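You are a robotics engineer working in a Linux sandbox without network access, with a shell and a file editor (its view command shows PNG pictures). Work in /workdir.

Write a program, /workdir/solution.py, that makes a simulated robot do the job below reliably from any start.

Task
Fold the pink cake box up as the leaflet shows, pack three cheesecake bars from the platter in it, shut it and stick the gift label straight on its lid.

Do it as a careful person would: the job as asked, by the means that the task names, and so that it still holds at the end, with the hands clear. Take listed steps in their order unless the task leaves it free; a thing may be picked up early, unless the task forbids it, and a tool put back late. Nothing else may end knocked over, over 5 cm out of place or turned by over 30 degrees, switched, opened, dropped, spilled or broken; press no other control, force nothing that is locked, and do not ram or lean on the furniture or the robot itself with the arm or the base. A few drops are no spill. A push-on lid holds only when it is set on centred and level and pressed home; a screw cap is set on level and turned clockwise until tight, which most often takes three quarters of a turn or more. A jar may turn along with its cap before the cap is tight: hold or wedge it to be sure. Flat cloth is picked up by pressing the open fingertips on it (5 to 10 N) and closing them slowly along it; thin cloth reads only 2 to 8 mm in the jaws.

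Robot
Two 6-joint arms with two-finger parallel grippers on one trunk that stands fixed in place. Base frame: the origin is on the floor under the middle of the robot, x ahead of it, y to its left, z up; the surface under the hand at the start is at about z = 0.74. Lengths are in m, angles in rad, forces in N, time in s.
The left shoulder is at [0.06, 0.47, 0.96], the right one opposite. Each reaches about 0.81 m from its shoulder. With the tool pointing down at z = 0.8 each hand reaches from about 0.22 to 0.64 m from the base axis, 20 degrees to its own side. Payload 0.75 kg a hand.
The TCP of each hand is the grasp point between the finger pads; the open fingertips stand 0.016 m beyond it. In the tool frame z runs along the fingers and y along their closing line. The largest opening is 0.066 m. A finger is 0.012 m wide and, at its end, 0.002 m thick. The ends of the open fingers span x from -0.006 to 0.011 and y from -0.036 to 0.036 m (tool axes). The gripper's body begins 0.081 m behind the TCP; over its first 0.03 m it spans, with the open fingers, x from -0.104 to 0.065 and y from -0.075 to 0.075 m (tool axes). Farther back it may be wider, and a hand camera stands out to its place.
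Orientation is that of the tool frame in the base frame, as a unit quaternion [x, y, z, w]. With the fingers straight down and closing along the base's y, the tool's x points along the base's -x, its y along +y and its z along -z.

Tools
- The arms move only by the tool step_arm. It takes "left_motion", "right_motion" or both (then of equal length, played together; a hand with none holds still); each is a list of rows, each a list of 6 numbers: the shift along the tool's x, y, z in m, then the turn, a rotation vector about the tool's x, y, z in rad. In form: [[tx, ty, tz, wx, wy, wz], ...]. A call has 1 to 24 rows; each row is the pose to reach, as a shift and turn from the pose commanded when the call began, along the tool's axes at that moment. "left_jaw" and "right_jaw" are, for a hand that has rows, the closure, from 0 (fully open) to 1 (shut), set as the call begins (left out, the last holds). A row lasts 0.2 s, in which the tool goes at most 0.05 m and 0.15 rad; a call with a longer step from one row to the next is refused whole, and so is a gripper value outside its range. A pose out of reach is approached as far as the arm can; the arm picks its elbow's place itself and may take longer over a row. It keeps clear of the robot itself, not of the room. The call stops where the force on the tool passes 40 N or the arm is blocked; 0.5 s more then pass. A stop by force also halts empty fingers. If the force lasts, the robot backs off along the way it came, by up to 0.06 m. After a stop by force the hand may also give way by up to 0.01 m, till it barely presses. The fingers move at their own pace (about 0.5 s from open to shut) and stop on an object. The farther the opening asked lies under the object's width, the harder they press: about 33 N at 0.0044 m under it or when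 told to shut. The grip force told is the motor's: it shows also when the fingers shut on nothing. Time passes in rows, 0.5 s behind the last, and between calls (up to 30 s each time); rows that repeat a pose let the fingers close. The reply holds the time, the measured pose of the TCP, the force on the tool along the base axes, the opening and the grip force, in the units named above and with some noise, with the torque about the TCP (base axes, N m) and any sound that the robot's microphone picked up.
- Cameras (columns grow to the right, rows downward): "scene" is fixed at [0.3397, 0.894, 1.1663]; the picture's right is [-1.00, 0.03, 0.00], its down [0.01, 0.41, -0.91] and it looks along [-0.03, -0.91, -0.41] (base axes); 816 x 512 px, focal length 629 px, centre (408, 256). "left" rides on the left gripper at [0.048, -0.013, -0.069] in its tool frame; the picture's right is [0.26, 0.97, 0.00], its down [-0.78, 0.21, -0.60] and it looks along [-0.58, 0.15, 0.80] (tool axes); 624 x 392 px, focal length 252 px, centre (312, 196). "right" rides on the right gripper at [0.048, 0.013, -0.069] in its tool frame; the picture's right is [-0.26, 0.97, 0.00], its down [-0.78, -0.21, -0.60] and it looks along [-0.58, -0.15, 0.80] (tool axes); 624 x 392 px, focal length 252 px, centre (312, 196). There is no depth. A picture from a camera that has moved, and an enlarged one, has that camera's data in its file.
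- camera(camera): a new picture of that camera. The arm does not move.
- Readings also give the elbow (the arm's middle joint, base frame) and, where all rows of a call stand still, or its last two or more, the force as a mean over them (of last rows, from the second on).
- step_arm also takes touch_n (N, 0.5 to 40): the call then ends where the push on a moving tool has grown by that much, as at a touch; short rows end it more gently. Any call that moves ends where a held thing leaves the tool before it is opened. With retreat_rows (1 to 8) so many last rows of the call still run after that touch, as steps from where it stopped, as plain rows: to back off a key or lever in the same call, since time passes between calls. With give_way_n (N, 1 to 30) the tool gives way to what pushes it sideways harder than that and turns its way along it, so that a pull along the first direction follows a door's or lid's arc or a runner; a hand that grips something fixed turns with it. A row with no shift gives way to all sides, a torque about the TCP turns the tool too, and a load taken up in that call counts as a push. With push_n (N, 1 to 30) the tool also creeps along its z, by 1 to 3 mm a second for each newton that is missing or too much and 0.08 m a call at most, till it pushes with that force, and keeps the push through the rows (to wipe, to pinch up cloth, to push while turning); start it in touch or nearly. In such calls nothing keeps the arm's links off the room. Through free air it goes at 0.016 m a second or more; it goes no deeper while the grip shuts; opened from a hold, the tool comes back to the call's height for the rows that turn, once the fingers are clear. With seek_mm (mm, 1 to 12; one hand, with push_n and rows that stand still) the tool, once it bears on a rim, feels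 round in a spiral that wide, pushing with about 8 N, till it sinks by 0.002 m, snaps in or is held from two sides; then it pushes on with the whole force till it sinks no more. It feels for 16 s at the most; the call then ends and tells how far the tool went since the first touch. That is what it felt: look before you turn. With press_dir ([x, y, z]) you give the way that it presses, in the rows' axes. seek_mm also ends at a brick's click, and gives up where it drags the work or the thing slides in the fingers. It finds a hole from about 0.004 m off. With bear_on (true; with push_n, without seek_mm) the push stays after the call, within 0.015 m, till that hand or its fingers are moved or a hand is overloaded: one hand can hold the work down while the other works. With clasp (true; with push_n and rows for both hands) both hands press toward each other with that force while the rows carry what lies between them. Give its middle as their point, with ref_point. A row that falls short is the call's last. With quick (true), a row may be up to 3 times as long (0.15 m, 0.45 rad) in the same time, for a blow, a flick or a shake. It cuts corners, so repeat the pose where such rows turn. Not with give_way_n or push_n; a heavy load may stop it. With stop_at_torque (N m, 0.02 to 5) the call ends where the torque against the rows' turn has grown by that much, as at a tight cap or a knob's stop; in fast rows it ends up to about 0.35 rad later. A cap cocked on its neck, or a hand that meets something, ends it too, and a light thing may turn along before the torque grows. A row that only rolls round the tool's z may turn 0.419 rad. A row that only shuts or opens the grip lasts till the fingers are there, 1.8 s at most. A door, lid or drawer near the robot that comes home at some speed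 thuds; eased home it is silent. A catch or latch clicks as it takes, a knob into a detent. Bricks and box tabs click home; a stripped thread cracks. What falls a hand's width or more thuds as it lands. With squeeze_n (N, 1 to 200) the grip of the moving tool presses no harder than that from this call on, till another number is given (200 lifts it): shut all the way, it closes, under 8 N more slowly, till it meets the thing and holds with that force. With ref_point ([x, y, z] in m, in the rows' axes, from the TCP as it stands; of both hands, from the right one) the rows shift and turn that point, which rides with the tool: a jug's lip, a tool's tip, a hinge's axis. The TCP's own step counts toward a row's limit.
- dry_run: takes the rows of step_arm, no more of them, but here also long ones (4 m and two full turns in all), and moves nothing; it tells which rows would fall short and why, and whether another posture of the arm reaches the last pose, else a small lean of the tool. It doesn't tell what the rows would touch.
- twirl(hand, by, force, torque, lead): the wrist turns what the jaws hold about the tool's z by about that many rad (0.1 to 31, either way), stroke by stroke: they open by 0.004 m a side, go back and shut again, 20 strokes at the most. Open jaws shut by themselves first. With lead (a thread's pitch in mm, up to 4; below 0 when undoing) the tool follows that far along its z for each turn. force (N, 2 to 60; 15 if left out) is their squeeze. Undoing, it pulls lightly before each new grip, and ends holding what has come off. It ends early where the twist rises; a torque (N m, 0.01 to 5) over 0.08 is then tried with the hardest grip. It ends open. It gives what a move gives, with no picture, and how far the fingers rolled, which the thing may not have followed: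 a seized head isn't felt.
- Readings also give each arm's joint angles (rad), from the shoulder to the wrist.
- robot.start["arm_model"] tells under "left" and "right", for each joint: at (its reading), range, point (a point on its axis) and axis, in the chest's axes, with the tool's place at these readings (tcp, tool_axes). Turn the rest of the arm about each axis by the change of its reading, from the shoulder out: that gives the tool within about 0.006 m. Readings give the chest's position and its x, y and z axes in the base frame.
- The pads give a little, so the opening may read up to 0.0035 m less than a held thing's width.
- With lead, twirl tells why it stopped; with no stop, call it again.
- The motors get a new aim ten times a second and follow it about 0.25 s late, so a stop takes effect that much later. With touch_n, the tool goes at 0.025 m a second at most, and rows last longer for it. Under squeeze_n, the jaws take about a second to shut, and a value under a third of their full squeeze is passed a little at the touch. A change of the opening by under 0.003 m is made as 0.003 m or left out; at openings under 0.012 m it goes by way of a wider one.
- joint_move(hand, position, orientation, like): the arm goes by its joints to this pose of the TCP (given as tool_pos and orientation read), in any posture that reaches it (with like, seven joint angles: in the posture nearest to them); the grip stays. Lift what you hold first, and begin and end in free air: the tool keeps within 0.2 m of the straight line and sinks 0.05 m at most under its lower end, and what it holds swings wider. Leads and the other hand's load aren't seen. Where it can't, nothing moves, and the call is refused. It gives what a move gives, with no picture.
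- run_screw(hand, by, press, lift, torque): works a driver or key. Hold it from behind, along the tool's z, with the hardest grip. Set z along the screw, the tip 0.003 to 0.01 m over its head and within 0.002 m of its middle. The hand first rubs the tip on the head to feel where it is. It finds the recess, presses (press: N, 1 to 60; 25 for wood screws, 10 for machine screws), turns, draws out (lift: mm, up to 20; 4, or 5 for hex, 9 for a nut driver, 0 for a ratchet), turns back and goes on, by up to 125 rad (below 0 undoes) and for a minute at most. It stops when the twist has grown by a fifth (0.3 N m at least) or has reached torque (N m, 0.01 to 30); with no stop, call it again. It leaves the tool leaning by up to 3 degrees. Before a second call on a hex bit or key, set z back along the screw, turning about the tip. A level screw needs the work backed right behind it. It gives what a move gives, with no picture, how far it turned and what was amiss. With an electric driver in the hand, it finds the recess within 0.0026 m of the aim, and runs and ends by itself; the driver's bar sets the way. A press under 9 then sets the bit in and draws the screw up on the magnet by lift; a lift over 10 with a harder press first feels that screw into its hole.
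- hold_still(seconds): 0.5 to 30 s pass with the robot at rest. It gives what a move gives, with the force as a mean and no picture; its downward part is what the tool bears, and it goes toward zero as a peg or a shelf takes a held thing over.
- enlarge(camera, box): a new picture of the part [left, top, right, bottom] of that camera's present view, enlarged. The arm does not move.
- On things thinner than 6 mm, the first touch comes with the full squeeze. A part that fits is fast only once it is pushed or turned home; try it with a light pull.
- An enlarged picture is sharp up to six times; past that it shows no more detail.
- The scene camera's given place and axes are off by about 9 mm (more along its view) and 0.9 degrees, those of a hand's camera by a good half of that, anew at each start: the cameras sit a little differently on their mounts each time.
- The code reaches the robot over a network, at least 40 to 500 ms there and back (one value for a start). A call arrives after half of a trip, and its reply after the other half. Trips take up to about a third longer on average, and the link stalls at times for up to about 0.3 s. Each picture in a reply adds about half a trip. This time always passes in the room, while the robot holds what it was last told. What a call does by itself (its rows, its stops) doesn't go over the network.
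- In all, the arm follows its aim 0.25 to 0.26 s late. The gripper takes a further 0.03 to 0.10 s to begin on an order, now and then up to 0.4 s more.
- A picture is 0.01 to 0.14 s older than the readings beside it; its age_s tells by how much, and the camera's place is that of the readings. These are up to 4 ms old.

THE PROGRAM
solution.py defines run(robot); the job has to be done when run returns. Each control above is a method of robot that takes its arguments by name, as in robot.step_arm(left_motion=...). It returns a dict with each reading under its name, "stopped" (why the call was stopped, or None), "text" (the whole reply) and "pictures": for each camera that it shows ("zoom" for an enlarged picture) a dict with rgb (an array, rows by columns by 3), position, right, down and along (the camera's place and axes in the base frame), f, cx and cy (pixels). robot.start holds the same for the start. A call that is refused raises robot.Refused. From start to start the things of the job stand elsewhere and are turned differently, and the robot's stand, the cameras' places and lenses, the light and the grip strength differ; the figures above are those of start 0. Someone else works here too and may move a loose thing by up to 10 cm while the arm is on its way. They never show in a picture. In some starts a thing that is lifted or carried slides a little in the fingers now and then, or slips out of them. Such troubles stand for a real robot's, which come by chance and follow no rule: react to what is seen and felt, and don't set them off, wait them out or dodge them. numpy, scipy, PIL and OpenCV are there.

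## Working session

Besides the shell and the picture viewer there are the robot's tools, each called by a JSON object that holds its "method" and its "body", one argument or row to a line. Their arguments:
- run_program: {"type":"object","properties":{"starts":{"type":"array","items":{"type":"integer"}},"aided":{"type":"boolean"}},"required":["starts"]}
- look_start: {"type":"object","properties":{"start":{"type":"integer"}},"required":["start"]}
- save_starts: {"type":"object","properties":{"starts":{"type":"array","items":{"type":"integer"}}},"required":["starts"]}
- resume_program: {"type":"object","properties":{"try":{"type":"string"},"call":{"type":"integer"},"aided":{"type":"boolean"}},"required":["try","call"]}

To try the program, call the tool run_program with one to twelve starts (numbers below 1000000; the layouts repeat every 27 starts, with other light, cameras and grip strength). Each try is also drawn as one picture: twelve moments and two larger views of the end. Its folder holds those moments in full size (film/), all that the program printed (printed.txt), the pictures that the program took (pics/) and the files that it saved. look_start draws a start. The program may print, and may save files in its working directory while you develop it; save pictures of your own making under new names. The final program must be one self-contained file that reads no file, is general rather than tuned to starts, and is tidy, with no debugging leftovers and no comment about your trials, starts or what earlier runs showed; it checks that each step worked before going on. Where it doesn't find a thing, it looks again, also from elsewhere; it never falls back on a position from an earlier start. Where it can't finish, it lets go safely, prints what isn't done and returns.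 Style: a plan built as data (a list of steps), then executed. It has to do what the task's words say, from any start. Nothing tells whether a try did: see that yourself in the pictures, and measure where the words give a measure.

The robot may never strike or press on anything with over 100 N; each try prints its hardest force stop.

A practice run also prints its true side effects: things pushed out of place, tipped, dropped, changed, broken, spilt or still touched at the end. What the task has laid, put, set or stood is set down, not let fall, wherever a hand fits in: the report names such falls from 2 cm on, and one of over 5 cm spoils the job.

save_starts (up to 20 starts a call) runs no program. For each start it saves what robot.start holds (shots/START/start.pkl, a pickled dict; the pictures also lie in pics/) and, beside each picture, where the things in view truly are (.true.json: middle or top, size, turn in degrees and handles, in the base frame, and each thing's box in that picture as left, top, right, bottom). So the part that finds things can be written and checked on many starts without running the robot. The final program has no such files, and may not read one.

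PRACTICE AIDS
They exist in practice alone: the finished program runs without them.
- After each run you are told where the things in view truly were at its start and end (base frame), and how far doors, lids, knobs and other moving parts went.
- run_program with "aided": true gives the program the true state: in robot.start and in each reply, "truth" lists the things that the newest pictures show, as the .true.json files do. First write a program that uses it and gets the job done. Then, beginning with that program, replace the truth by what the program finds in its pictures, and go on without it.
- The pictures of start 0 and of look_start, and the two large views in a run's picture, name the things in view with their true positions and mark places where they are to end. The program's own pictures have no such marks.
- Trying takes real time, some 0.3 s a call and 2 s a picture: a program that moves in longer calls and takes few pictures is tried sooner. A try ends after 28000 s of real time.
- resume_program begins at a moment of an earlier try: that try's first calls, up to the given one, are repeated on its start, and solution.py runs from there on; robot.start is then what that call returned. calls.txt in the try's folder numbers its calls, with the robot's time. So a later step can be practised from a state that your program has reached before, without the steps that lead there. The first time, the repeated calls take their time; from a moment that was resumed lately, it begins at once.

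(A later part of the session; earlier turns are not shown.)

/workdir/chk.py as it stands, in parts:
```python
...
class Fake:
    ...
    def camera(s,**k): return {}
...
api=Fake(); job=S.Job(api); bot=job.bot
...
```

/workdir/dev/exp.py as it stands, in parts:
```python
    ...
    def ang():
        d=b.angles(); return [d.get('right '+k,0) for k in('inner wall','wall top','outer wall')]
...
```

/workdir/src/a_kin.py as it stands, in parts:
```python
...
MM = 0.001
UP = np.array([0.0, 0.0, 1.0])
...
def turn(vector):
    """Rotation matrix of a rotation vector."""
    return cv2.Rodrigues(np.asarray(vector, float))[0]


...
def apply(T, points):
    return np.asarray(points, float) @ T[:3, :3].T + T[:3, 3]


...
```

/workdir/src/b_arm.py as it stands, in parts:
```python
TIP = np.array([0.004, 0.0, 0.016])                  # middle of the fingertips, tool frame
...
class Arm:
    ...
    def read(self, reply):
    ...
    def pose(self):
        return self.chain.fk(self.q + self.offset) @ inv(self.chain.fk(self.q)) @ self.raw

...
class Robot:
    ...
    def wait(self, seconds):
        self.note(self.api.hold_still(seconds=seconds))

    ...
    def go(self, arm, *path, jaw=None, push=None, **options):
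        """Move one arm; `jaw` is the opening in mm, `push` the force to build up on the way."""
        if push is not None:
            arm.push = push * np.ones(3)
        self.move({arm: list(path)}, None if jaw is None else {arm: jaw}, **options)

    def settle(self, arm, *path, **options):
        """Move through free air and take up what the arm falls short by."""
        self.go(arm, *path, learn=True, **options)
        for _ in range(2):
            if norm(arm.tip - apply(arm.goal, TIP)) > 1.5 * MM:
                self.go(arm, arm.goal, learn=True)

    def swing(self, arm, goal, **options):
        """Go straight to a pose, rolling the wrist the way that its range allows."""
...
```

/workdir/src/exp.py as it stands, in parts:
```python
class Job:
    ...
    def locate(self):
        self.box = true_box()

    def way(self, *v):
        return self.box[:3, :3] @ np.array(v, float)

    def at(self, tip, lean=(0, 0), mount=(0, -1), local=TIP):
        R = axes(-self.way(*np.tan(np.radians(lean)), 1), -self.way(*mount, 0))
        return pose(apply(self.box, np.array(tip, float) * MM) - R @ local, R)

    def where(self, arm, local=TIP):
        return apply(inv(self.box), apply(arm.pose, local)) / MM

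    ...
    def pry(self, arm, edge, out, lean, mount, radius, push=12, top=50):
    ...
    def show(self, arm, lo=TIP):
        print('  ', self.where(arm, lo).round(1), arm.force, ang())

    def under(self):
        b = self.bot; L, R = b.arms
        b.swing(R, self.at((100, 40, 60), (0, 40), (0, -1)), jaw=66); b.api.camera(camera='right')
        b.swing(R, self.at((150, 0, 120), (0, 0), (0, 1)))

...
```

```bash
cd /workdir; ls; wc -l src/*; cat src/a_kin.py src/b_arm.py
```

```text
chk.py
ck
dev
lay.py
mk.sh
mont.py
pics
runs
shots
solution.py
src
start0
  113 src/a_kin.py
  152 src/b_arm.py
   56 src/dev.py
  167 src/exp.py
  488 total
import cv2
import numpy as np
from scipy.optimize import least_squares
from scipy.spatial.transform import Rotation

MM = 0.001
UP = np.array([0.0, 0.0, 1.0])
inv = np.linalg.inv
norm = np.linalg.norm


def unit(v):
    return np.asarray(v, float) / norm(v)


def turn(vector):
    """Rotation matrix of a rotation vector."""
    return cv2.Rodrigues(np.asarray(vector, float))[0]


def turn_of(R):
    """Rotation vector of a rotation matrix."""
    return Rotation.from_matrix(R).as_rotvec()


def pose(p=(0, 0, 0), R=np.eye(3)):
    T = np.eye(4)
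    T[:3, :3], T[:3, 3] = R, p
    return T


def apply(T, points):
    return np.asarray(points, float) @ T[:3, :3].T + T[:3, 3]


def about(point, axis, degrees):
    """The motion that turns about a line."""
    R = turn(np.asarray(axis, float) * np.radians(degrees))
    return pose(np.asarray(point, float) - R @ point, R)


def blend(A, B, t):
    R = A[:3, :3] @ turn(t * turn_of(A[:3, :3].T @ B[:3, :3]))
    return pose(A[:3, 3] + t * (B[:3, 3] - A[:3, 3]), R)


def axes(z, x):
    """Right-handed axes with this z and an x as near as can be to the given one."""
    z = unit(z)
    x = unit(np.asarray(x, float) - z * np.dot(x, z))
    return np.column_stack([x, np.cross(z, x), z])


def cosd(a):
    return np.cos(np.radians(a))


def sind(a):
    return np.sin(np.radians(a))


def wrap(degrees, period=360):
    return (degrees + period / 2) % period - period / 2


JOINTS = [0, 1, 3, 4, 5, 6]


class Chain:
    """Kinematics of one arm."""

    def __init__(self, model, chest):
        self.at = np.array(model['at'])[JOINTS]
        self.range = np.array(model['range'])[JOINTS]
        self.points = apply(chest, np.array(model['point'])[JOINTS])
        self.axes = np.array([unit(chest[:3, :3] @ model['axis'][j]) for j in JOINTS])
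        R = Rotation.from_matrix(np.array(model['tool_axes']).T).as_matrix()
        self.tool = chest @ pose(model['tcp'], R)

    def forward(self, q):
        """Tool pose and Jacobian."""
        T, points, lines = np.eye(4), [], []
        for p, a, angle in zip(self.points, self.axes, q - self.at):
            points.append(apply(T, p))
            lines.append(T[:3, :3] @ a)
            R = turn(a * angle)
            T = T @ pose(p - R @ p, R)
        T = T @ self.tool
        lines = np.array(lines)
        return T, np.vstack([np.cross(lines, T[:3, 3] - points).T, lines.T])

    def fk(self, q):
        return self.forward(q)[0]

    def ik(self, goal, q):
        """Joint angles near q for a pose, and by how much they miss it."""
        for _ in range(40):
            T, J = self.forward(q)
            miss = np.r_[goal[:3, 3] - T[:3, 3], turn_of(goal[:3, :3] @ T[:3, :3].T)]
            if np.abs(miss).max() < 1e-5:
                break
            step = np.linalg.solve(J.T @ J + 1e-5 * np.eye(6), J.T @ miss)
            q = np.clip(q + step * min(1, 0.4 / np.abs(step).max()), *self.range.T)
        return q, norm(miss[:3]) + 0.1 * norm(miss[3:])

    def posture(self, goal):
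        """Joint angles for a pose with the elbow up and the wrist bent down."""
        out = goal[:3, 3] - 0.2 * goal[:3, 2] - self.points[1]
        q = np.array([np.arctan2(out[1], out[0]) * self.axes[0, 2], 0.4, 1.2, 0, 1.4, 0])
        T, J = self.forward(q)
        level = turn(np.cross(goal[:3, 2], T[:3, 2])) @ goal[:3, 0]
        q[5] = np.clip(np.arctan2(level @ T[:3, 1], level @ T[:3, 0]) * (J[3:, 5] @ T[:3, 2]), -3, 3)
        return self.ik(goal, q)


TIP = np.array([0.004, 0.0, 0.016])                  # middle of the fingertips, tool frame
STIFFNESS = np.array([80, 250, 220, 70, 103, 12.0])  # of the joints, N m / rad
DEAD_BAND = np.radians([0.3, 0.62, 0.4, 0.12, 0.1, 0.3])
SAG = np.radians([0, 1.8, 1.5, 0, 0, 0])             # per metre of lever


class Trouble(Exception):
    """A step did not go as it should."""


class Arm:
    """One arm. `offset` corrects its joint readings, `push` is a force that it is to exert."""

    def __init__(self, name, start):
        self.name = name
        chest = pose(start['chest position'], np.array(start['chest axes']).T)
        self.chain = Chain(start['arm_model'][name], chest)
        self.offset, self.bias, self.heading = np.zeros(6), np.zeros(6), np.zeros(6)
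        self.read(start)
        self.rest()

    def read(self, reply):
        get = lambda key: np.array(reply[f'{self.name}_{key}'])
        self.raw = pose(get('tool_pos'), Rotation.from_quat(get('orientation')).as_matrix())
        self.q = get('joint angles')[JOINTS]
        J, lever = self.levers(self.q)
        torques = J.T @ np.r_[get('ft_force'), get('ft_torque')]
        trust = 1 / (STIFFNESS * DEAD_BAND + 0.1)
        self.force = np.linalg.lstsq(lever.T * trust[:, None], torques * trust, rcond=None)[0]
        self.width = float(get('gripper_width'))

    def levers(self, q):
        """Jacobians of the tool and of the fingertips."""
        T, J = self.chain.forward(q)
        return J, J[:3] + np.cross(J[3:].T, T[:3, :3] @ TIP).T

    def rest(self):
        """Take the place where the arm stands as its command."""
        self.command, self.goal, self.q_goal = self.raw, self.pose, self.q
        self.push = self.pushed = np.zeros(3)

    @property
    def pose(self):
        return self.chain.fk(self.q + self.offset) @ inv(self.chain.fk(self.q)) @ self.raw

    @property
    def tip(self):
        return apply(self.pose, TIP)

    def lead(self, path):
        """Commands that lead the soft joints along a path of true poses."""
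        q, heading, commands = self.q_goal, self.heading, []
        for T, push in zip(path, np.linspace(self.pushed, self.push, len(path) + 1)[1:]):
            true, miss = self.chain.ik(T, q + self.offset)
            if miss > 0.004:
                raise Trouble(f'the {self.name} arm cannot reach {T[:3, 3].round(3)}')
            heading = np.clip(heading + (true - self.offset - q) / np.radians(0.15), -1, 1)
            q = true - self.offset
            J, lever = self.levers(q)
            ahead = heading * DEAD_BAND + SAG * J[2] + lever.T @ push / STIFFNESS
            commands.append(self.chain.fk(q + ahead + self.bias))
        return commands, q, heading


def subdivide(paths, step, angle):
    """Cut paths of equal length into common short rows; their first poses are left out."""
    rows = {arm: [] for arm in paths}
    for legs in zip(*(zip(path, path[1:]) for path in paths.values())):
        size = max(max(norm(B[:3, 3] - A[:3, 3]) / step, norm(turn_of(A[:3, :3].T @ B[:3, :3])) / angle)
                   for A, B in legs)
        count = max(1, int(np.ceil(size - 1e-6)))
        for arm, (A, B) in zip(paths, legs):
            rows[arm] += [blend(A, B, (i + 1) / count) for i in range(count)]
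    return rows


class Robot:
    """Both arms, moved in true poses."""

    def __init__(self, api):
        self.api = api
        self.left, self.right = Arm('left', api.start), Arm('right', api.start)
        self.arms = (self.left, self.right)
        self.heard = ''

    def note(self, reply):
        for arm in self.arms:
            arm.read(reply)
        self.heard += ' '.join(line for line in reply['text'].split('\n') if 'sound' in line)
        return reply

    def sync(self, arm):
        """Make the robot's commanded pose known."""
        T = arm.raw
        self.note(self.api.joint_move(hand=arm.name, position=T[:3, 3].tolist(),
                                      orientation=Rotation.from_matrix(T[:3, :3]).as_quat().tolist()))
        arm.rest()
        arm.command = T

    def wait(self, seconds):
        self.note(self.api.hold_still(seconds=seconds))

    def move(self, paths, jaws=None, step=0.03, learn=False, **options):
        """Play paths of equal length together, in rows of at most `step` metres."""
        paths = subdivide({arm: [arm.goal, *path] for arm, path in paths.items()}, step, 0.13)
        plans = {arm: arm.lead(path) for arm, path in paths.items()}
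        rows = subdivide({arm: [arm.command, *plans[arm][0]] for arm in paths}, 0.048, 0.145)
        while any(rows.values()):
            call = dict(options)
            for arm in rows:
                steps = [inv(arm.command) @ T for T in rows[arm][:24]]
                call[arm.name + '_motion'] = [np.r_[T[:3, 3], turn_of(T[:3, :3])].tolist() for T in steps]
                if jaws and arm in jaws:
                    call[arm.name + '_jaw'] = float(np.clip(1 - jaws[arm] / 66, 0, 1))
            reply = self.note(self.api.step_arm(**call))
            if reply['stopped'] or 'out of reach' in reply['text']:
                for arm in self.arms if reply['stopped'] else rows:
                    arm.rest()
                raise Trouble(f'a move fell short: {reply["stopped"] or "out of reach"}')
            for arm in rows:
                arm.command, rows[arm] = rows[arm][:24][-1], rows[arm][24:]
        for arm, (_, q, heading) in plans.items():
            arm.goal, arm.q_goal, arm.heading, arm.pushed = paths[arm][-1], q, heading, arm.push
            if learn:
                arm.bias += 0.7 * np.clip(q - arm.q, -0.02, 0.02)

    def go(self, arm, *path, jaw=None, push=None, **options):
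        """Move one arm; `jaw` is the opening in mm, `push` the force to build up on the way."""
        if push is not None:
            arm.push = push * np.ones(3)
        self.move({arm: list(path)}, None if jaw is None else {arm: jaw}, **options)

    def settle(self, arm, *path, **options):
        """Move through free air and take up what the arm falls short by."""
        self.go(arm, *path, learn=True, **options)
        for _ in range(2):
            if norm(arm.tip - apply(arm.goal, TIP)) > 1.5 * MM:
                self.go(arm, arm.goal, learn=True)

    def swing(self, arm, goal, **options):
        """Go straight to a pose, rolling the wrist the way that its range allows."""
        q, miss = arm.chain.posture(goal)
        if miss > 0.004:
            raise Trouble(f'the {arm.name} arm cannot reach {goal[:3, 3].round(3)}')
        here, path = arm.q_goal + arm.offset, []
        for t in np.linspace(0, 1, 3 + int(np.abs(q - here).max() / 0.5))[1:]:
            T = arm.chain.fk(here + t * (q - here))
            straight = pose((1 - t) * arm.goal[:3, 3] + t * goal[:3, 3], T[:3, :3])
            path.append(straight if arm.chain.ik(straight, here + t * (q - here))[1] < 0.001 else T)
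        self.go(arm, *path, **options)
```

```bash
cd /workdir; cat src/exp.py src/dev.py; cat mk.sh
```

```text
class Job:
    def __init__(self, api):
        self.bot = Robot(api)

    def setup(self):
        b = self.bot
        b.right.offset = np.radians([1.01, -0.12, 0.15, -2.37, -0.8, 0.4]); b.left.offset = np.radians([0.44, -0.2, 0.55, -0.21, -1.87, -1.38])
        b.sync(b.left); b.sync(b.right)
        self.locate()

    def locate(self):
        self.box = true_box()

    def way(self, *v):
        return self.box[:3, :3] @ np.array(v, float)

    def at(self, tip, lean=(0, 0), mount=(0, -1), local=TIP):
        R = axes(-self.way(*np.tan(np.radians(lean)), 1), -self.way(*mount, 0))
        return pose(apply(self.box, np.array(tip, float) * MM) - R @ local, R)

    def where(self, arm, local=TIP):
        return apply(inv(self.box), apply(arm.pose, local)) / MM

    def hold(self, arm, x, y, lean, mount=(0, -1), force=18, high=90):
        b = self.bot
        b.swing(arm, self.at((x, y, high), lean, mount), jaw=0)
        b.settle(arm, self.at((x, y, 15), lean, mount))
        b.go(arm, self.at((x, y, 5), lean, mount))
        b.go(arm, arm.goal, arm.goal, push=-force * UP)
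        if abs(arm.force[2] - force) > 3:
            b.go(arm, arm.goal, push=arm.push + (arm.force[2] - force) * UP)
        print('  hold', self.where(arm).round(1), arm.force)

    def let_go(self, arm, rise=80):
        self.bot.go(arm, arm.goal, push=0)
        self.bot.go(arm, pose(UP * rise * MM) @ arm.goal)

    def shift(self, x, y, yaw):
        b = self.bot; L, R = b.arms; force = 9
        self.hold(L, -180, 0, (0, 0), (1, 0), force=force); self.hold(R, 180, 0, (0, 0), (-1, 0), force=force)
        goal = pose([x, y, 0.74], turn(UP * np.radians(yaw)))
        grips = {a: inv(self.box) @ a.goal for a in b.arms}
        n = int(max(norm(apply(goal @ g, TIP) - a.tip) for a, g in grips.items()) / 0.025) + 1
        for k in range(n):
            B = blend(self.box, goal, (k + 1) / n)
            for a, g in grips.items():
                way = apply(B @ g, TIP) - apply(a.goal, TIP)
                a.push = 0.5 * force * way / max(norm(way), 0.005) + UP * (a.push[2] + 0.5 * (a.force[2] - force))
            b.move({a: [B @ g] for a, g in grips.items()}, step=0.008)
            print('  dragged', [((a.tip - apply(a.goal, TIP)) / MM).round(1) for a in b.arms], L.force, R.force)
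        for a in b.arms: a.push = np.zeros(3)
        b.move({a: [pose(UP * 0.01) @ a.goal] for a in b.arms})
        b.move({a: [pose(UP * 0.07) @ a.goal] for a in b.arms}); self.locate()

    def pry(self, arm, edge, out, lean, mount, radius, push=12, top=50):
        b = self.bot; out = np.array([*out, 0.0]); edge = np.array([*edge, 0.0])
        holder = b.left if arm is b.right else b.right
        R = self.at(edge, lean, mount)[:3, :3]
        local = TIP + np.array([-0.005 * np.clip(R[2, 0] * 10, -1, 1), -0.002 * np.sign(R[:, 1] @ self.way(*out)), 0])
        A = lambda d, z: self.at(edge + d * out + z * UP, lean, mount, local)
        inward = -self.way(*out); o = []; h0 = holder.tip
        gap = lambda: (self.where(arm, local) - edge) @ out
        W = lambda: o.append(f'[{gap():.1f} {self.where(arm, local)[2]:.1f} F{-arm.force @ inward:.0f},{arm.force[2]:.0f} | {(h0 - holder.tip) @ inward / MM:.1f} F{holder.force @ inward:.0f},{holder.force[2]:.0f}]')
        b.swing(arm, A(7, 50), jaw=0)
        b.settle(arm, A(7, 8))
        b.go(arm, A(7, 0)); b.go(arm, A(7, 0), A(7, 0), push=-12 * UP); W()
        weight = holder.push
        b.go(holder, pose(-inward * (gap() + 2) * MM) @ holder.goal, push=weight - 8 * inward, step=0.003); W()
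        d = gap()
        holder.push = weight - push * inward; arm.push = push * inward - 12 * UP
        b.move({holder: [holder.goal] * 2, arm: [A(d, 0)] * 2}); W()
        b.go(arm, *[A(d, 0)] * 3, push=push * inward - 2 * UP); W()
        d = gap()
        b.go(arm, A(d, 0)); W()
        b.go(arm, *[A(d + radius * (cosd(a) - 1), radius * sind(a)) for a in np.linspace(0, 20, 4)[1:]], step=0.008, push=push * (inward * cosd(15) - UP * sind(15))); W(); o.append(ang())
        b.go(arm, *[A(d + radius * (cosd(a) - 1), radius * sind(a)) for a in np.linspace(20, 35, 3)[1:]], step=0.008, push=0.8 * push * (inward * cosd(25) - UP * sind(25))); W(); o.append(ang())
        b.go(arm, *[A(d + radius * (cosd(a) - 1), radius * sind(a)) for a in np.linspace(35, top, 3)[1:]], step=0.008, push=0.6 * push * (inward * cosd(30) - UP * sind(30))); W()
        print('  pry', lean, push, *o, ang())
        holder.push = weight
        b.move({holder: [holder.goal]})
        return local

    def tuck(self, top=50):
        b = self.bot; L, R = b.arms
        self.hold(R, 20, 200, (25, -20), (0, 1))
        b.swing(L, self.at((-150, 220, 100), (-25, -10), (1, 0)))
        b.api.camera(camera='left')
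        lo = self.pry(L, (-45, 285.5), (0, 1), (-20, -10), (-1, 0), 56.4, top=top)
        b.go(L, pose(self.way(0, 0.012, 0)) @ L.goal, push=0)
        b.go(L, self.at((-140, 250, 70), (-30, -10), (-1, 0))); print(ang())
        self.let_go(R); self.locate()

    def flap(self, side):
        b = self.bot; L, R = b.arms; arm, other = (R, L) if side > 0 else (L, R)
        b.swing(arm, self.at((side * 220, 0, 100), (0, 0), (0, 1)))
        self.hold(other, -side * 50, 0, (-side * 20, 0), (0, 1))
        b.api.camera(camera=arm.name)
        self.pry(arm, (side * 224, 0), (side, 0), (-side * 10, 0), (0, 1), 64, top=60)
        b.go(arm, pose(self.way(side * 0.025, 0, 0)) @ arm.goal, push=0)
        b.go(arm, pose(UP * 0.05) @ arm.goal); print(ang())
        self.let_go(other); self.locate()

    def front(self):
        b = self.bot; L, R = b.arms
        b.swing(R, self.at((200, 0, 100), (0, 0), (0, 1)))
        self.hold(L, -40, 15, (-25, 0), (0, 1))
        self.pry(R, (45, -119.5), (0, -1), (10, 10), (-1, 0), 63, push=13, top=55)
        b.go(R, pose(self.way(0, -0.02, 0)) @ R.goal, push=0)
        b.go(R, pose(UP * 0.05) @ R.goal); print(ang())
        self.let_go(L); self.locate()

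    def show(self, arm, lo=TIP):
        print('  ', self.where(arm, lo).round(1), arm.force, ang())

    def under(self):
        b = self.bot; L, R = b.arms
        b.swing(R, self.at((100, 40, 60), (0, 40), (0, -1)), jaw=66); b.api.camera(camera='right')
        b.swing(R, self.at((150, 0, 120), (0, 0), (0, 1)))

    def front_pry(self):
        b = self.bot; L, R = b.arms
        self.hold(L, -50, 10, (-25, 0), (0, 1))
        lo = self.pry(R, (45, -119.5), (0, -1), (15, 10), (-1, 0), 63, push=11)
        arc = lambda a, r, ly: self.at((45, -56.5 - r * cosd(a), 1 + r * sind(a)), (15, ly), (-1, 0), lo)
        for p, f in (([arc(35, 63, 5), arc(45, 62, 0)], (0, 6, -3)), ([arc(55, 58, -10), arc(70, 53, -15)], (0, 2, 0)), ([arc(90, 50, -20)], (0, 2, 0))):
            b.go(R, *p, step=0.008, push=self.way(*f)); self.show(R, lo)
        b.go(R, arc(70, 52, -15), arc(55, 58, -5), arc(45, 72, 0), arc(55, 110, 0), step=0.015, push=0)
        self.let_go(L); self.locate()

    def back_pry(self):
        b = self.bot; L, R = b.arms
        self.hold(L, -30, -20, (-25, 0), (0, 1))
        b.swing(R, self.at((120, 150, 120), (30, -10), (-1, 0)))
        lo = self.pry(R, (50, 285.5), (0, 1), (25, -10), (-1, 0), 229, push=9)
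        arc = lambda a, r, lx, ly: self.at((50, 56.5 + r * cosd(a), 1 + r * sind(a)), (lx, ly), (-1, 0), lo)
        for p, f in (([arc(12, 229, 30, -10), arc(20, 229, 30, -5)], (0, -6, -1)), ([arc(30, 228, 35, 0), arc(40, 227, 40, 5)], (0, -4, -1)), ([arc(50, 224, 40, 15), arc(60, 218, 40, 20)], (0, -2, 0)), ([arc(70, 212, 40, 25), arc(80, 208, 40, 25)], (0, -1, 0))):
            b.go(R, *p, step=0.012, push=self.way(*f)); self.show(R, lo)
        b.go(R, *[arc(a, 208, 40, 15) for a in (65, 50, 35)], arc(30, 235, 40, 0), step=0.02, push=0)
        b.go(R, pose(self.way(0.1, 0, 0.03)) @ R.goal)
        self.let_go(L, 30); b.go(L, self.at((-180, 0, 90), (-15, 0), (0, 1))); self.locate()

    def back_over(self):
        b = self.bot; L, R = b.arms
        self.hold(L, -190, 0, (-25, 0), (1, 0))
        arc = lambda a, r, x, lx, ly: self.at((x, 56.5 + r * cosd(a), 1 + r * sind(a)), (lx, ly), (-1, 0))
        b.swing(R, self.at((190, 120, 130), (50, 0), (-1, 0)), jaw=0)
        b.go(R, arc(27, 195, 130, 55, 0), arc(27, 195, 60, 55, 0))
        for p in ([arc(a, 195, 60, 55, 5) for a in (40, 55, 70)], [arc(a, 195, 60, 55, 15) for a in (85, 100)], [arc(a, 195, 60, 40, 10) for a in (115, 130)], [arc(a, 195, 60, 25, 0) for a in (140, 150)], [arc(158, 195, 60, 20, 0)], [arc(163, 195, 60, 20, 0)]):
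            b.go(R, *p, step=0.015); self.show(R)
        b.wait(12); self.show(R)
        b.go(R, *[arc(a, 195, 60, 35, 5) for a in (145, 130, 115)], *[arc(a, 195, 60, 55, 15) for a in (100, 85, 75)], arc(75, 195, 170, 55, 10), step=0.02)
        self.locate(); b.api.camera(camera='scene')

    def front_over(self):
        b = self.bot; L, R = b.arms
        arc = lambda a, r, ly: self.at((30, -56.5 - r * cosd(a), 1 + r * sind(a)), (15, ly), (-1, 0))
        b.go(R, self.at((200, -60, 170), (30, 0), (-1, 0)), arc(60, 120, 0), arc(45, 80, 0), arc(35, 68, 0))
        for p in ([arc(45, 60, 0), arc(55, 57, -10), arc(70, 54, -15), arc(90, 52, -20)], [arc(105, 52, -20), arc(120, 52, -20)], [arc(135, 52, -20), arc(145, 52, -20)], [arc(153, 52, -20)]):
            b.go(R, *p, step=0.008); self.show(R)
        b.wait(12); self.show(R)
        b.go(R, *[arc(a, 52, -20) for a in (135, 115, 95, 80)], arc(75, 110, -10), step=0.015)
        self.locate()


PLAN = [('setup',), ('under',), ('shift', 0.29, 0.0, -80), ('tuck',), ('shift', 0.36, 0.0, -90), ('front',), ('flap', 1), ('flap', -1)]

# ---------------- dev harness
import pickle, os, glob, re
np.set_printoptions(suppress=True, legacy='1.25', linewidth=200)
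TR = {}; THINGS = {}; N = [0]
def soak(r):
    t = r.get('truth')
    if t is None: return
    t = t['things'] if isinstance(t, dict) else t
    THINGS['bars'] = [x for x in t if x['name'] == 'cheesecake bar'] or THINGS.get('bars')
    for x in t:
        THINGS[x['name']] = x
    TR.clear()
    for x in t:
        if 'now' in x: TR[x['name'][14:]] = x['now']
class Proxy:
    def __init__(s, r): s._r = r; s.start = r.start; s.Refused = r.Refused; soak(r.start)
    def __getattr__(s, k):
        f = getattr(s._r, k)
        def g(**kw):
            N[0] += 1; r = f(**kw); soak(r); s.__dict__['last'] = r
            if 'time_s' in r: s.__dict__['time'] = r['time_s']
            m = [l for l in r.get('text', '').split('\n') if l.strip() and not re.match('(left_|right_|chest |time_s|truth|picture|Picture|scene|left:|right:|left joints allow|right joints allow)', l)]
            if m and k not in ('camera', 'enlarge', 'dry_run'): print('   TEXT', N[0], k, [l[:300] for l in m[:3]])
            return r
        return g
SHORT = lambda k: ''.join(w[0] for w in k.split()).upper()
def ang(*keys):
    if keys: return [TR.get(k) for k in keys]
    return ' '.join(f'{SHORT(k)}={v:.0f}' for k, v in sorted(TR.items()) if abs(v) > 1.5)
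def true_box():
    x = THINGS['pink cake box']
    return pose([x['centre'][0], x['centre'][1], 0.74], turn(UP * np.radians(x['yaw'])))
def key(r): return '/workdir/ck/%.2f_%.4f_%.4f.pkl' % (r['time_s'], r['left_tool_pos'][0], r['right_tool_pos'][0])
def checkpoint(job, i, name):
    api = job.bot.api; job.bot.wait(0.5); job.bot.api = None
    def plain(o): return {k: v for k, v in o.__dict__.items()}
    pickle.dump((i, N[0], {k: v for k, v in job.__dict__.items() if k != 'bot'}, [{k: v for k, v in a.__dict__.items() if k != 'chain'} for a in job.bot.arms], START[0], THINGS), open(key(api.last), 'wb'))
    job.bot.api = api
    b = THINGS.get('pink cake box')
    print(f'== call {N[0]} t={api.time:.0f} next {i}:{name} | {ang()} |', b and (b['centre'], b['yaw'], b['tilt']))
START = [None]
def run(robot):
    api = Proxy(robot); first = 0
    if robot.start['time_s'] > 0.2:
        c = sorted(glob.glob('/workdir/ck/*.pkl'), key=lambda f: sum(abs(float(a) - float(b)) * w for a, b, w in zip(os.path.basename(f)[:-4].split('_'), os.path.basename(key(robot.start))[:-4].split('_'), (1, 1000, 1000))))[0]
        first, N[0], jd, ad, st, th = pickle.load(open(c, 'rb')); print('resume', c, key(robot.start))
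        api.start = START[0] = st; job = Job(api); job.__dict__.update(jd); THINGS.update(th); soak(robot.start)
        for a, d in zip(job.bot.arms, ad): a.__dict__.update(d); a.pushed = a.push
    else:
        START[0] = {k: v for k, v in robot.start.items()}; job = Job(api)
    for i, (name, *args) in enumerate(PLAN):
        if i < first: continue
        if i > first: checkpoint(job, i, name)
        getattr(job, name)(*args)
    checkpoint(job, len(PLAN), 'end')
cd /workdir && cat src/a_kin.py src/b_arm.py src/exp.py src/dev.py > solution.py && python3 -c "import solution"
```

```bash
cd /workdir; ls start0/pics pics dev runs | head -100; cat runs/027_start5/printed.txt | tail -20; ls runs/027_start5 runs/027_start5/film
```

```text
dev:
arm.py
ba.py
cal.py
exp.py
exp1.py
exp2.py
fr.py
fr2.py
fr3.py
fr4.py
fr5.py
kin.py
outl.py
plot.py
rect.py

pics:

runs:
002_start0
003_start5
004_start5
005_start5
006_start5
007_start5
008_start5
009_start5
010_start5
011_start5
012_start5
013_start5
014_start5
015_start5
016_start5
017_start5
018_start5
019_start5
020_start5
021_start5
022_start5
023_start5
024_start5
025_start5
026_start5
027_start5

start0/pics:
000_left.json
000_left.png
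000_right.json
000_right.png
000_scene.json
000_scene.png
Traceback (most recent call last):
  File "solution.py", line 487, in run
    getattr(job, name)(*args)
    ~~~~~~~~~~~~~~~~~~^^^^^^^
  File "solution.py", line 374, in front
    self.pry(R, (45, -119.5), (0, -1), (10, 10), (-1, 0), 63, push=13, top=55)
    ~~~~~~~~^^^^^^^^^^^^^^^^^^^^^^^^^^^^^^^^^^^^^^^^^^^^^^^^^^^^^^^^^^^^^^^^^^
  File "solution.py", line 333, in pry
    b.go(arm, A(7, 0)); b.go(arm, A(7, 0), A(7, 0), push=-12 * UP); W()
                        ~~~~^^^^^^^^^^^^^^^^^^^^^^^^^^^^^^^^^^^^^^
  File "solution.py", line 246, in go
    self.move({arm: list(path)}, None if jaw is None else {arm: jaw}, **options)
    ~~~~~~~~~^^^^^^^^^^^^^^^^^^^^^^^^^^^^^^^^^^^^^^^^^^^^^^^^^^^^^^^^^^^^^^^^^^^
  File "solution.py", line 234, in move
    raise Trouble(f'a move fell short: {reply["stopped"] or "out of reach"}')
<run_path>.Trouble: a move fell short: out of reach
runs/027_start5:
calls.txt
film
film.png
pics
printed.txt
solution.py

runs/027_start5/film:
00_18s.png
01_32s.png
02_37s.png
03_48s.png
04_61s.png
05_66s.png
06_78s.png
07_88s.png
08_99s.png
09_112s.png
10_119s.png
11_131s.png
```

View /workdir/start0/pics/000_scene.png

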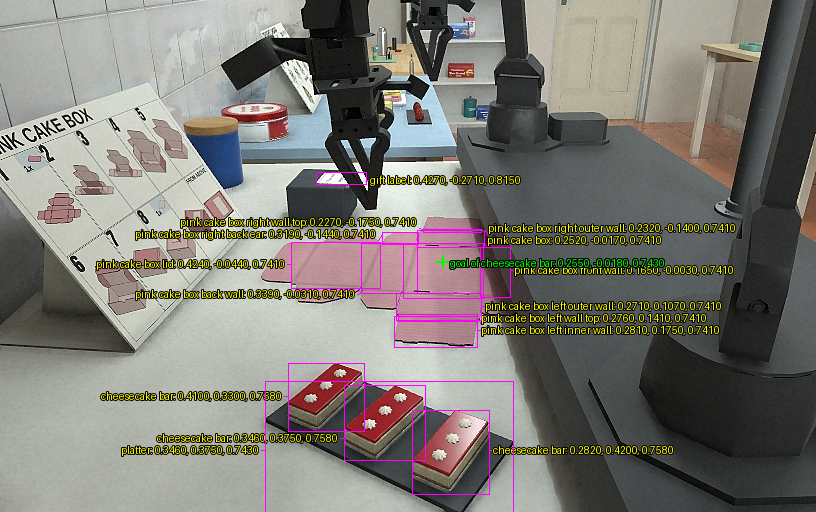

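```bash
cd /workdir; cat chk.py; python3 - <<'E'
import pickle,numpy as np
s=pickle.load(open('shots/5/start.pkl','rb'))
print(np.array(s['arm_model']['right']['range']).round(2))
print(s['arm_model']['right']['point'], s['arm_model']['right']['tcp'])
E
```

```text
"""dry check of the plan's reach with a perfect robot"""
import pickle,numpy as np,sys,solution as S
from scipy.spatial.transform import Rotation
st=pickle.load(open('shots/5/start.pkl','rb'))
class Fake:
    start=st
    def __init__(s): s.r=dict(st); s.r['text']=''; s.last=s.r
    def camera(s,**k): return {}
    def enlarge(s,**k): return {}
api=Fake(); job=S.Job(api); bot=job.bot
def move(paths,jaws=None,step=0.03,learn=False,**o):
    paths=S.subdivide({a:[a.goal,*p] for a,p in paths.items()},0.03,0.13)
    for a,p in paths.items():
        q=a.q_goal; lo=9
        for T in p:
            q,e=a.chain.ik(T,q); lo=min(lo,abs(q[4]))
            tip=S.apply(T,S.TIP)
            if e>0.002: print('   UNREACH',a.name,sys._getframe(2).f_lineno,tip.round(3),round(e,3),q.round(2)); q=a.chain.posture(p[-1])[0]; break
        if lo<0.3: print('   SINGULAR',a.name,sys._getframe(2).f_lineno,lo)
        a.q=a.q_goal=q; a.raw=a.goal=a.command=p[-1]; a.force=-a.push
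bot.move=move; bot.sync=lambda a:None; bot.wait=lambda s:None
box=[S.pose([0.286,0.003,0.74],S.turn(S.UP*np.radians(-90)))]; S.true_box=lambda:box[0]
import builtins
S.print=lambda *a,**k:None
for name,*args in S.PLAN:
    print(name,args)
    if name=='setup': job.locate(); continue
    if name=='shift': box[0]=S.pose([args[0],args[1],0.74],S.turn(S.UP*np.radians(args[2])))
    try: getattr(job,name)(*args)
    except S.Trouble as e: print('   TROUBLE',e); job.locate()
[[-3.05  3.05]
 [-1.82  1.22]
 [ 0.    0.  ]
 [ 0.03  3.11]
 [-3.05  3.05]
 [-1.83  2.2 ]
 [-3.05  3.05]]
[[0.06, -0.47, -0.0481], [0.06, -0.47, 0.0], [0.06, -0.47, 0.0], [0.1438, -0.3153, 0.2502], [0.2378, -0.1418, 0.2826], [0.2848, -0.055, 0.2988], [0.2836, -0.0571, 0.1941]] [0.2825, -0.059, 0.0991]
```

```bash
cd /workdir; cp src/exp.py dev/exp3.py; python3 - <<'E'
s=open('src/exp.py').read()
i=s.index("    def pry(self"); j=s.index("    def show(self")
new='''    def rock(self, arm, hinge, out, length, mount, top=50, press=22, squeeze=12, gap=4, tilt=-2.0):
        b = self.bot; out = np.array([*out, 0.0]); hinge = np.array([*hinge, 0.0])
        R0 = self.at(hinge, (0, 0), mount)[:3, :3]
        side = np.sign(R0[:, 1] @ self.way(*out)); axis = np.cross(self.way(*out), UP)
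        def A(inner, width, a):
            R = turn(axis * np.radians(a)) @ R0
            return pose(inner - R @ (TIP - np.array([0, side * (width / 2 + 1) * MM, 0])), R)
        fingers = lambda: [self.where(arm, TIP + np.array([0, s * side * arm.width / 2, 0])) - hinge for s in (-1, 1)]
        o = []
        def W():
            i, e = fingers()
            o.append(f'[{i @ out:.1f},{i[2]:.1f} {e @ out:.1f},{e[2]:.1f} w{arm.width / MM:.1f} F{arm.force @ self.way(*out):.0f},{arm.force[2]:.0f} T{np.array(b.api.last[arm.name + "_ft_torque"]) @ axis:.2f} {ang()}]')
        start = apply(self.box, (hinge + (length + gap - 67) * out + 2.8 * UP) * MM)
        b.swing(arm, A(start + 0.05 * UP, 66, tilt), jaw=66)
        b.settle(arm, A(start + 0.008 * UP, 66, tilt)); W()
        b.go(arm, A(start, 66, tilt)); b.go(arm, arm.goal, arm.goal, push=-press * UP); W()
        b.go(arm, *[arm.goal] * 6, jaw=0, squeeze_n=squeeze); W()
        w = arm.width / MM
        pivot = apply(arm.pose, TIP - np.array([0, side * (w / 2 + 1) * MM, 0])); pivot[2] = start[2]
        for a in (10, 25, top):
            b.go(arm, *[A(pivot, w, x) for x in np.linspace(a - 9, a, 3)], push=-0.7 * press * UP); W()
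        b.wait(3)
        b.go(arm, A(pivot, w, top - 10), A(pivot, w, top / 2))
        b.go(arm, A(pivot + 0.003 * UP, w, top / 2), arm.goal, push=0, jaw=66)
        b.go(arm, pose(0.06 * (UP + 0.2 * self.way(*out))) @ A(pivot, w, top / 2))
        print('  rock', *o, sep='\\n    '); b.api.camera(camera=arm.name); self.locate()

'''
s=s[:i]+new+s[j:]
i=s.index("    def under(self")
s=s[:i]+'''
PLAN = [('setup',), ('under',), ('shift', 0.29, 0.0, -80), ('tuck',), ('shift', 0.36, 0.0, -90), ('rock_', 'right', (45, -56.5), (0, -1), 63, (-1, 0)), ('rock_', 'right', (163.2, 0), (1, 0), 61, (0, 1), 40), ('rock_', 'left', (-163.2, 0), (-1, 0), 61, (0, 1), 40)]
Job.rock_ = lambda s, a, *r: s.rock(getattr(s.bot, a), *r)
Job.under = Job.tuck = lambda s: None
'''
open('src/exp.py','w').write(s)
E
sh mk.sh; sed -i 's/^api=Fake()/Fake.last={"left_ft_torque":[0,0,0],"right_ft_torque":[0,0,0]}\napi=Fake(); api.last=Fake.last/' chk.py; python3 chk.py
```

```text
setup []
under []
shift [0.29, 0.0, -80]
tuck []
shift [0.36, 0.0, -90]
rock_ ['right', (45, -56.5), (0, -1), 63, (-1, 0)]
rock_ ['right', (163.2, 0), (1, 0), 61, (0, 1), 40]
rock_ ['left', (-163.2, 0), (-1, 0), 61, (0, 1), 40]
```

{"method": "resume_program", "body": {
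  "try": "runs/026_start5",
  "call": 73,
  "aided": true
}}

```text
start 5: the program ran to its end; ended at 194 s after 46 calls; force stops 0; side effects: none; picture: runs/028_start5/film.png
truly, at the start (base frame, m): pink cake box middle [0.286, 0.003, 0.741], turned -90.0 degrees; cheesecake bar middle [0.465, 0.371, 0.758], turned 20.0 degrees; pink cake box inside top [0.29, 0.003, 0.743], turned -90.0 degrees; cheesecake bar middle [0.493, 0.299, 0.758], turned 25.0 degrees; cheesecake bar middle [0.436, 0.444, 0.758], turned 24.0 degrees; gift label middle [0.562, -0.331, 0.815], turned -124.0 degrees; platter middle [0.465, 0.371, 0.743], turned 22.0 degrees; pink cake box right outer wall middle [0.287, -0.122, 0.741], turned to -0.0 degrees (shut 90.0, open 0.0); pink cake box right wall top middle [0.287, -0.157, 0.741], turned to 0.0 degrees (shut 90.0, open 0.0); pink cake box right front ear middle [0.2, -0.112, 0.741], turned to -0.0 degrees (shut 90.0, open 0.0); pink cake box front wall middle [0.199, 0.003, 0.741], turned to -0.0 degrees (shut 90.0, open 0.0); pink cake box right back ear middle [0.373, -0.111, 0.741], turned to 0.0 degrees (shut 90.0, open 0.0); pink cake box back wall middle [0.374, 0.004, 0.741], turned to -0.0 degrees (shut 90.0, open 0.0); pink cake box right inner wall middle [0.287, -0.191, 0.741], turned to 0.0 degrees (shut 90.0, open 0.0); pink cake box right lid wing middle [0.462, -0.101, 0.741], turned to 0.0 degrees (shut 90.0, open 0.0); pink cake box left outer wall middle [0.286, 0.128, 0.741], turned to -0.0 degrees (shut 90.0, open 0.0)
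truly, at the end (base frame, m): pink cake box middle [0.36, -0.004, 0.742], turned -89.0 degrees; cheesecake bar middle [0.465, 0.371, 0.758], turned 20.0 degrees; pink cake box inside top [0.364, -0.004, 0.743], turned -89.0 degrees; cheesecake bar middle [0.493, 0.299, 0.758], turned 25.0 degrees; cheesecake bar middle [0.436, 0.444, 0.758], turned 24.0 degrees; gift label middle [0.562, -0.331, 0.815], turned -124.0 degrees; pink cake box left inner wall middle [0.356, 0.189, 0.749], turned to 16.1 degrees (shut 90.0, open 0.0); pink cake box right inner wall middle [0.364, -0.197, 0.751], turned to 19.2 degrees (shut 90.0, open 0.0); pink cake box left wall top middle [0.357, 0.156, 0.742], turned to -1.3 degrees (shut 90.0, open 0.0); pink cake box right wall top middle [0.364, -0.164, 0.742], turned to -0.7 degrees (shut 90.0, open 0.0); pink cake box left outer wall middle [0.358, 0.121, 0.742], turned to -0.0 degrees (shut 90.0, open 0.0); pink cake box right outer wall middle [0.363, -0.129, 0.742], turned to 0.1 degrees (shut 90.0, open 0.0); pink cake box left front ear middle [0.274, 0.109, 0.755], turned to 0.0 degrees (shut 90.0, open 0.0); pink cake box right front ear middle [0.279, -0.121, 0.755], turned to 0.0 degrees (shut 90.0, open 0.0); pink cake box left back ear middle [0.445, 0.113, 0.742], turned to 0.1 degrees (shut 90.0, open 0.0); pink cake box right back ear middle [0.449, -0.117, 0.742], turned to 0.1 degrees (shut 90.0, open 0.0)
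truly, parts that move: pink cake box right outer wall turns from 90 (shut) to 0 (open) degrees: -0 at the start, -0.1 to 0.1 on the way, 0.1 at the end; pink cake box right wall top turns from 90 (shut) to 0 (open) degrees: 0 at the start, -0.8 to 1.3 on the way, -0.7 at the end; pink cake box right front ear turns from 90 (shut) to 0 (open) degrees: -0 at the start, -0 to 0.1 on the way, 0 at the end; pink cake box front wall turns from 90 (shut) to 0 (open) degrees: -0 at the start, -0 to 52.3 on the way, 25.9 at the end; pink cake box right back ear turns from 90 (shut) to 0 (open) degrees: 0 at the start, 0 to 0.1 on the way, 0.1 at the end; pink cake box back wall turns from 90 (shut) to 0 (open) degrees: -0 at the start, -0 to -0 on the way, -0 at the end; pink cake box right inner wall turns from 90 (shut) to 0 (open) degrees: 0 at the start, 0 to 41.9 on the way, 19.2 at the end; pink cake box right lid wing turns from 90 (shut) to 0 (open) degrees: 0 at the start, 0 to 0.1 on the way, 0.1 at the end
resume /workdir/ck/110.60_0.3652_0.3619.pkl /workdir/ck/110.60_0.3653_0.3622.pkl
  rock
    [0.5,11.9 66.4,9.3 w66.0 F0,1 T0.05 ]
    [0.6,3.1 66.4,0.4 w65.8 F-1,24 T-0.77 ]
    [1.0,3.1 61.7,0.7 w60.7 F-1,24 T-0.83 ]
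    [1.0,3.6 60.8,14.3 w60.7 F3,15 T-0.78 FW=12]
    [0.9,4.1 55.5,29.2 w60.1 F2,14 T-0.69 FW=27]
    [0.0,5.2 38.4,50.7 w59.5 F2,18 T-0.45 FW=52]
== call 87 t=137 next 6:rock_ | FW=26 | ([0.359, -0.001, 0.742], -89.0, 0)
  rock
    [1.2,8.0 67.2,5.7 w66.0 F0,-0 T0.06 ]
    [1.5,3.4 67.5,1.2 w66.0 F-0,21 T-0.69 ]
    [2.2,3.3 61.9,1.0 w59.8 F-2,22 T-0.36 ]
    [1.8,3.6 60.2,14.3 w59.4 F2,15 T-0.52 RIW=12]
    [1.9,4.3 55.1,29.2 w58.7 F1,12 T-0.41 RIW=26]
    [1.8,4.8 46.4,42.1 w58.2 F1,14 T-0.33 RIW=41]
== call 103 t=166 next 7:rock_ | RIW=19 | ([0.359, 0.0, 0.742], -89.0, 0)
  rock
    [1.5,10.0 67.5,7.7 w66.0 F0,0 T-0.02 RIW=19]
    [0.9,3.4 66.4,1.2 w65.5 F2,25 T-0.89 RIW=19]
    [1.1,3.3 57.7,0.9 w56.7 F0,29 T-0.45 RIW=19]
    [0.5,4.2 56.4,14.1 w56.7 F3,19 T-0.61 LIW=13 RIW=19]
    [-0.2,5.5 51.1,29.1 w56.5 F5,19 T-0.51 LIW=27 RIW=19]
    [-1.6,6.7 42.1,42.5 w56.5 F3,19 T-0.43 LIW=42 RIW=19]
== call 119 t=194 next 8:end | LIW=16 RIW=19 | ([0.36, -0.004, 0.742], -89.0, 0)
```

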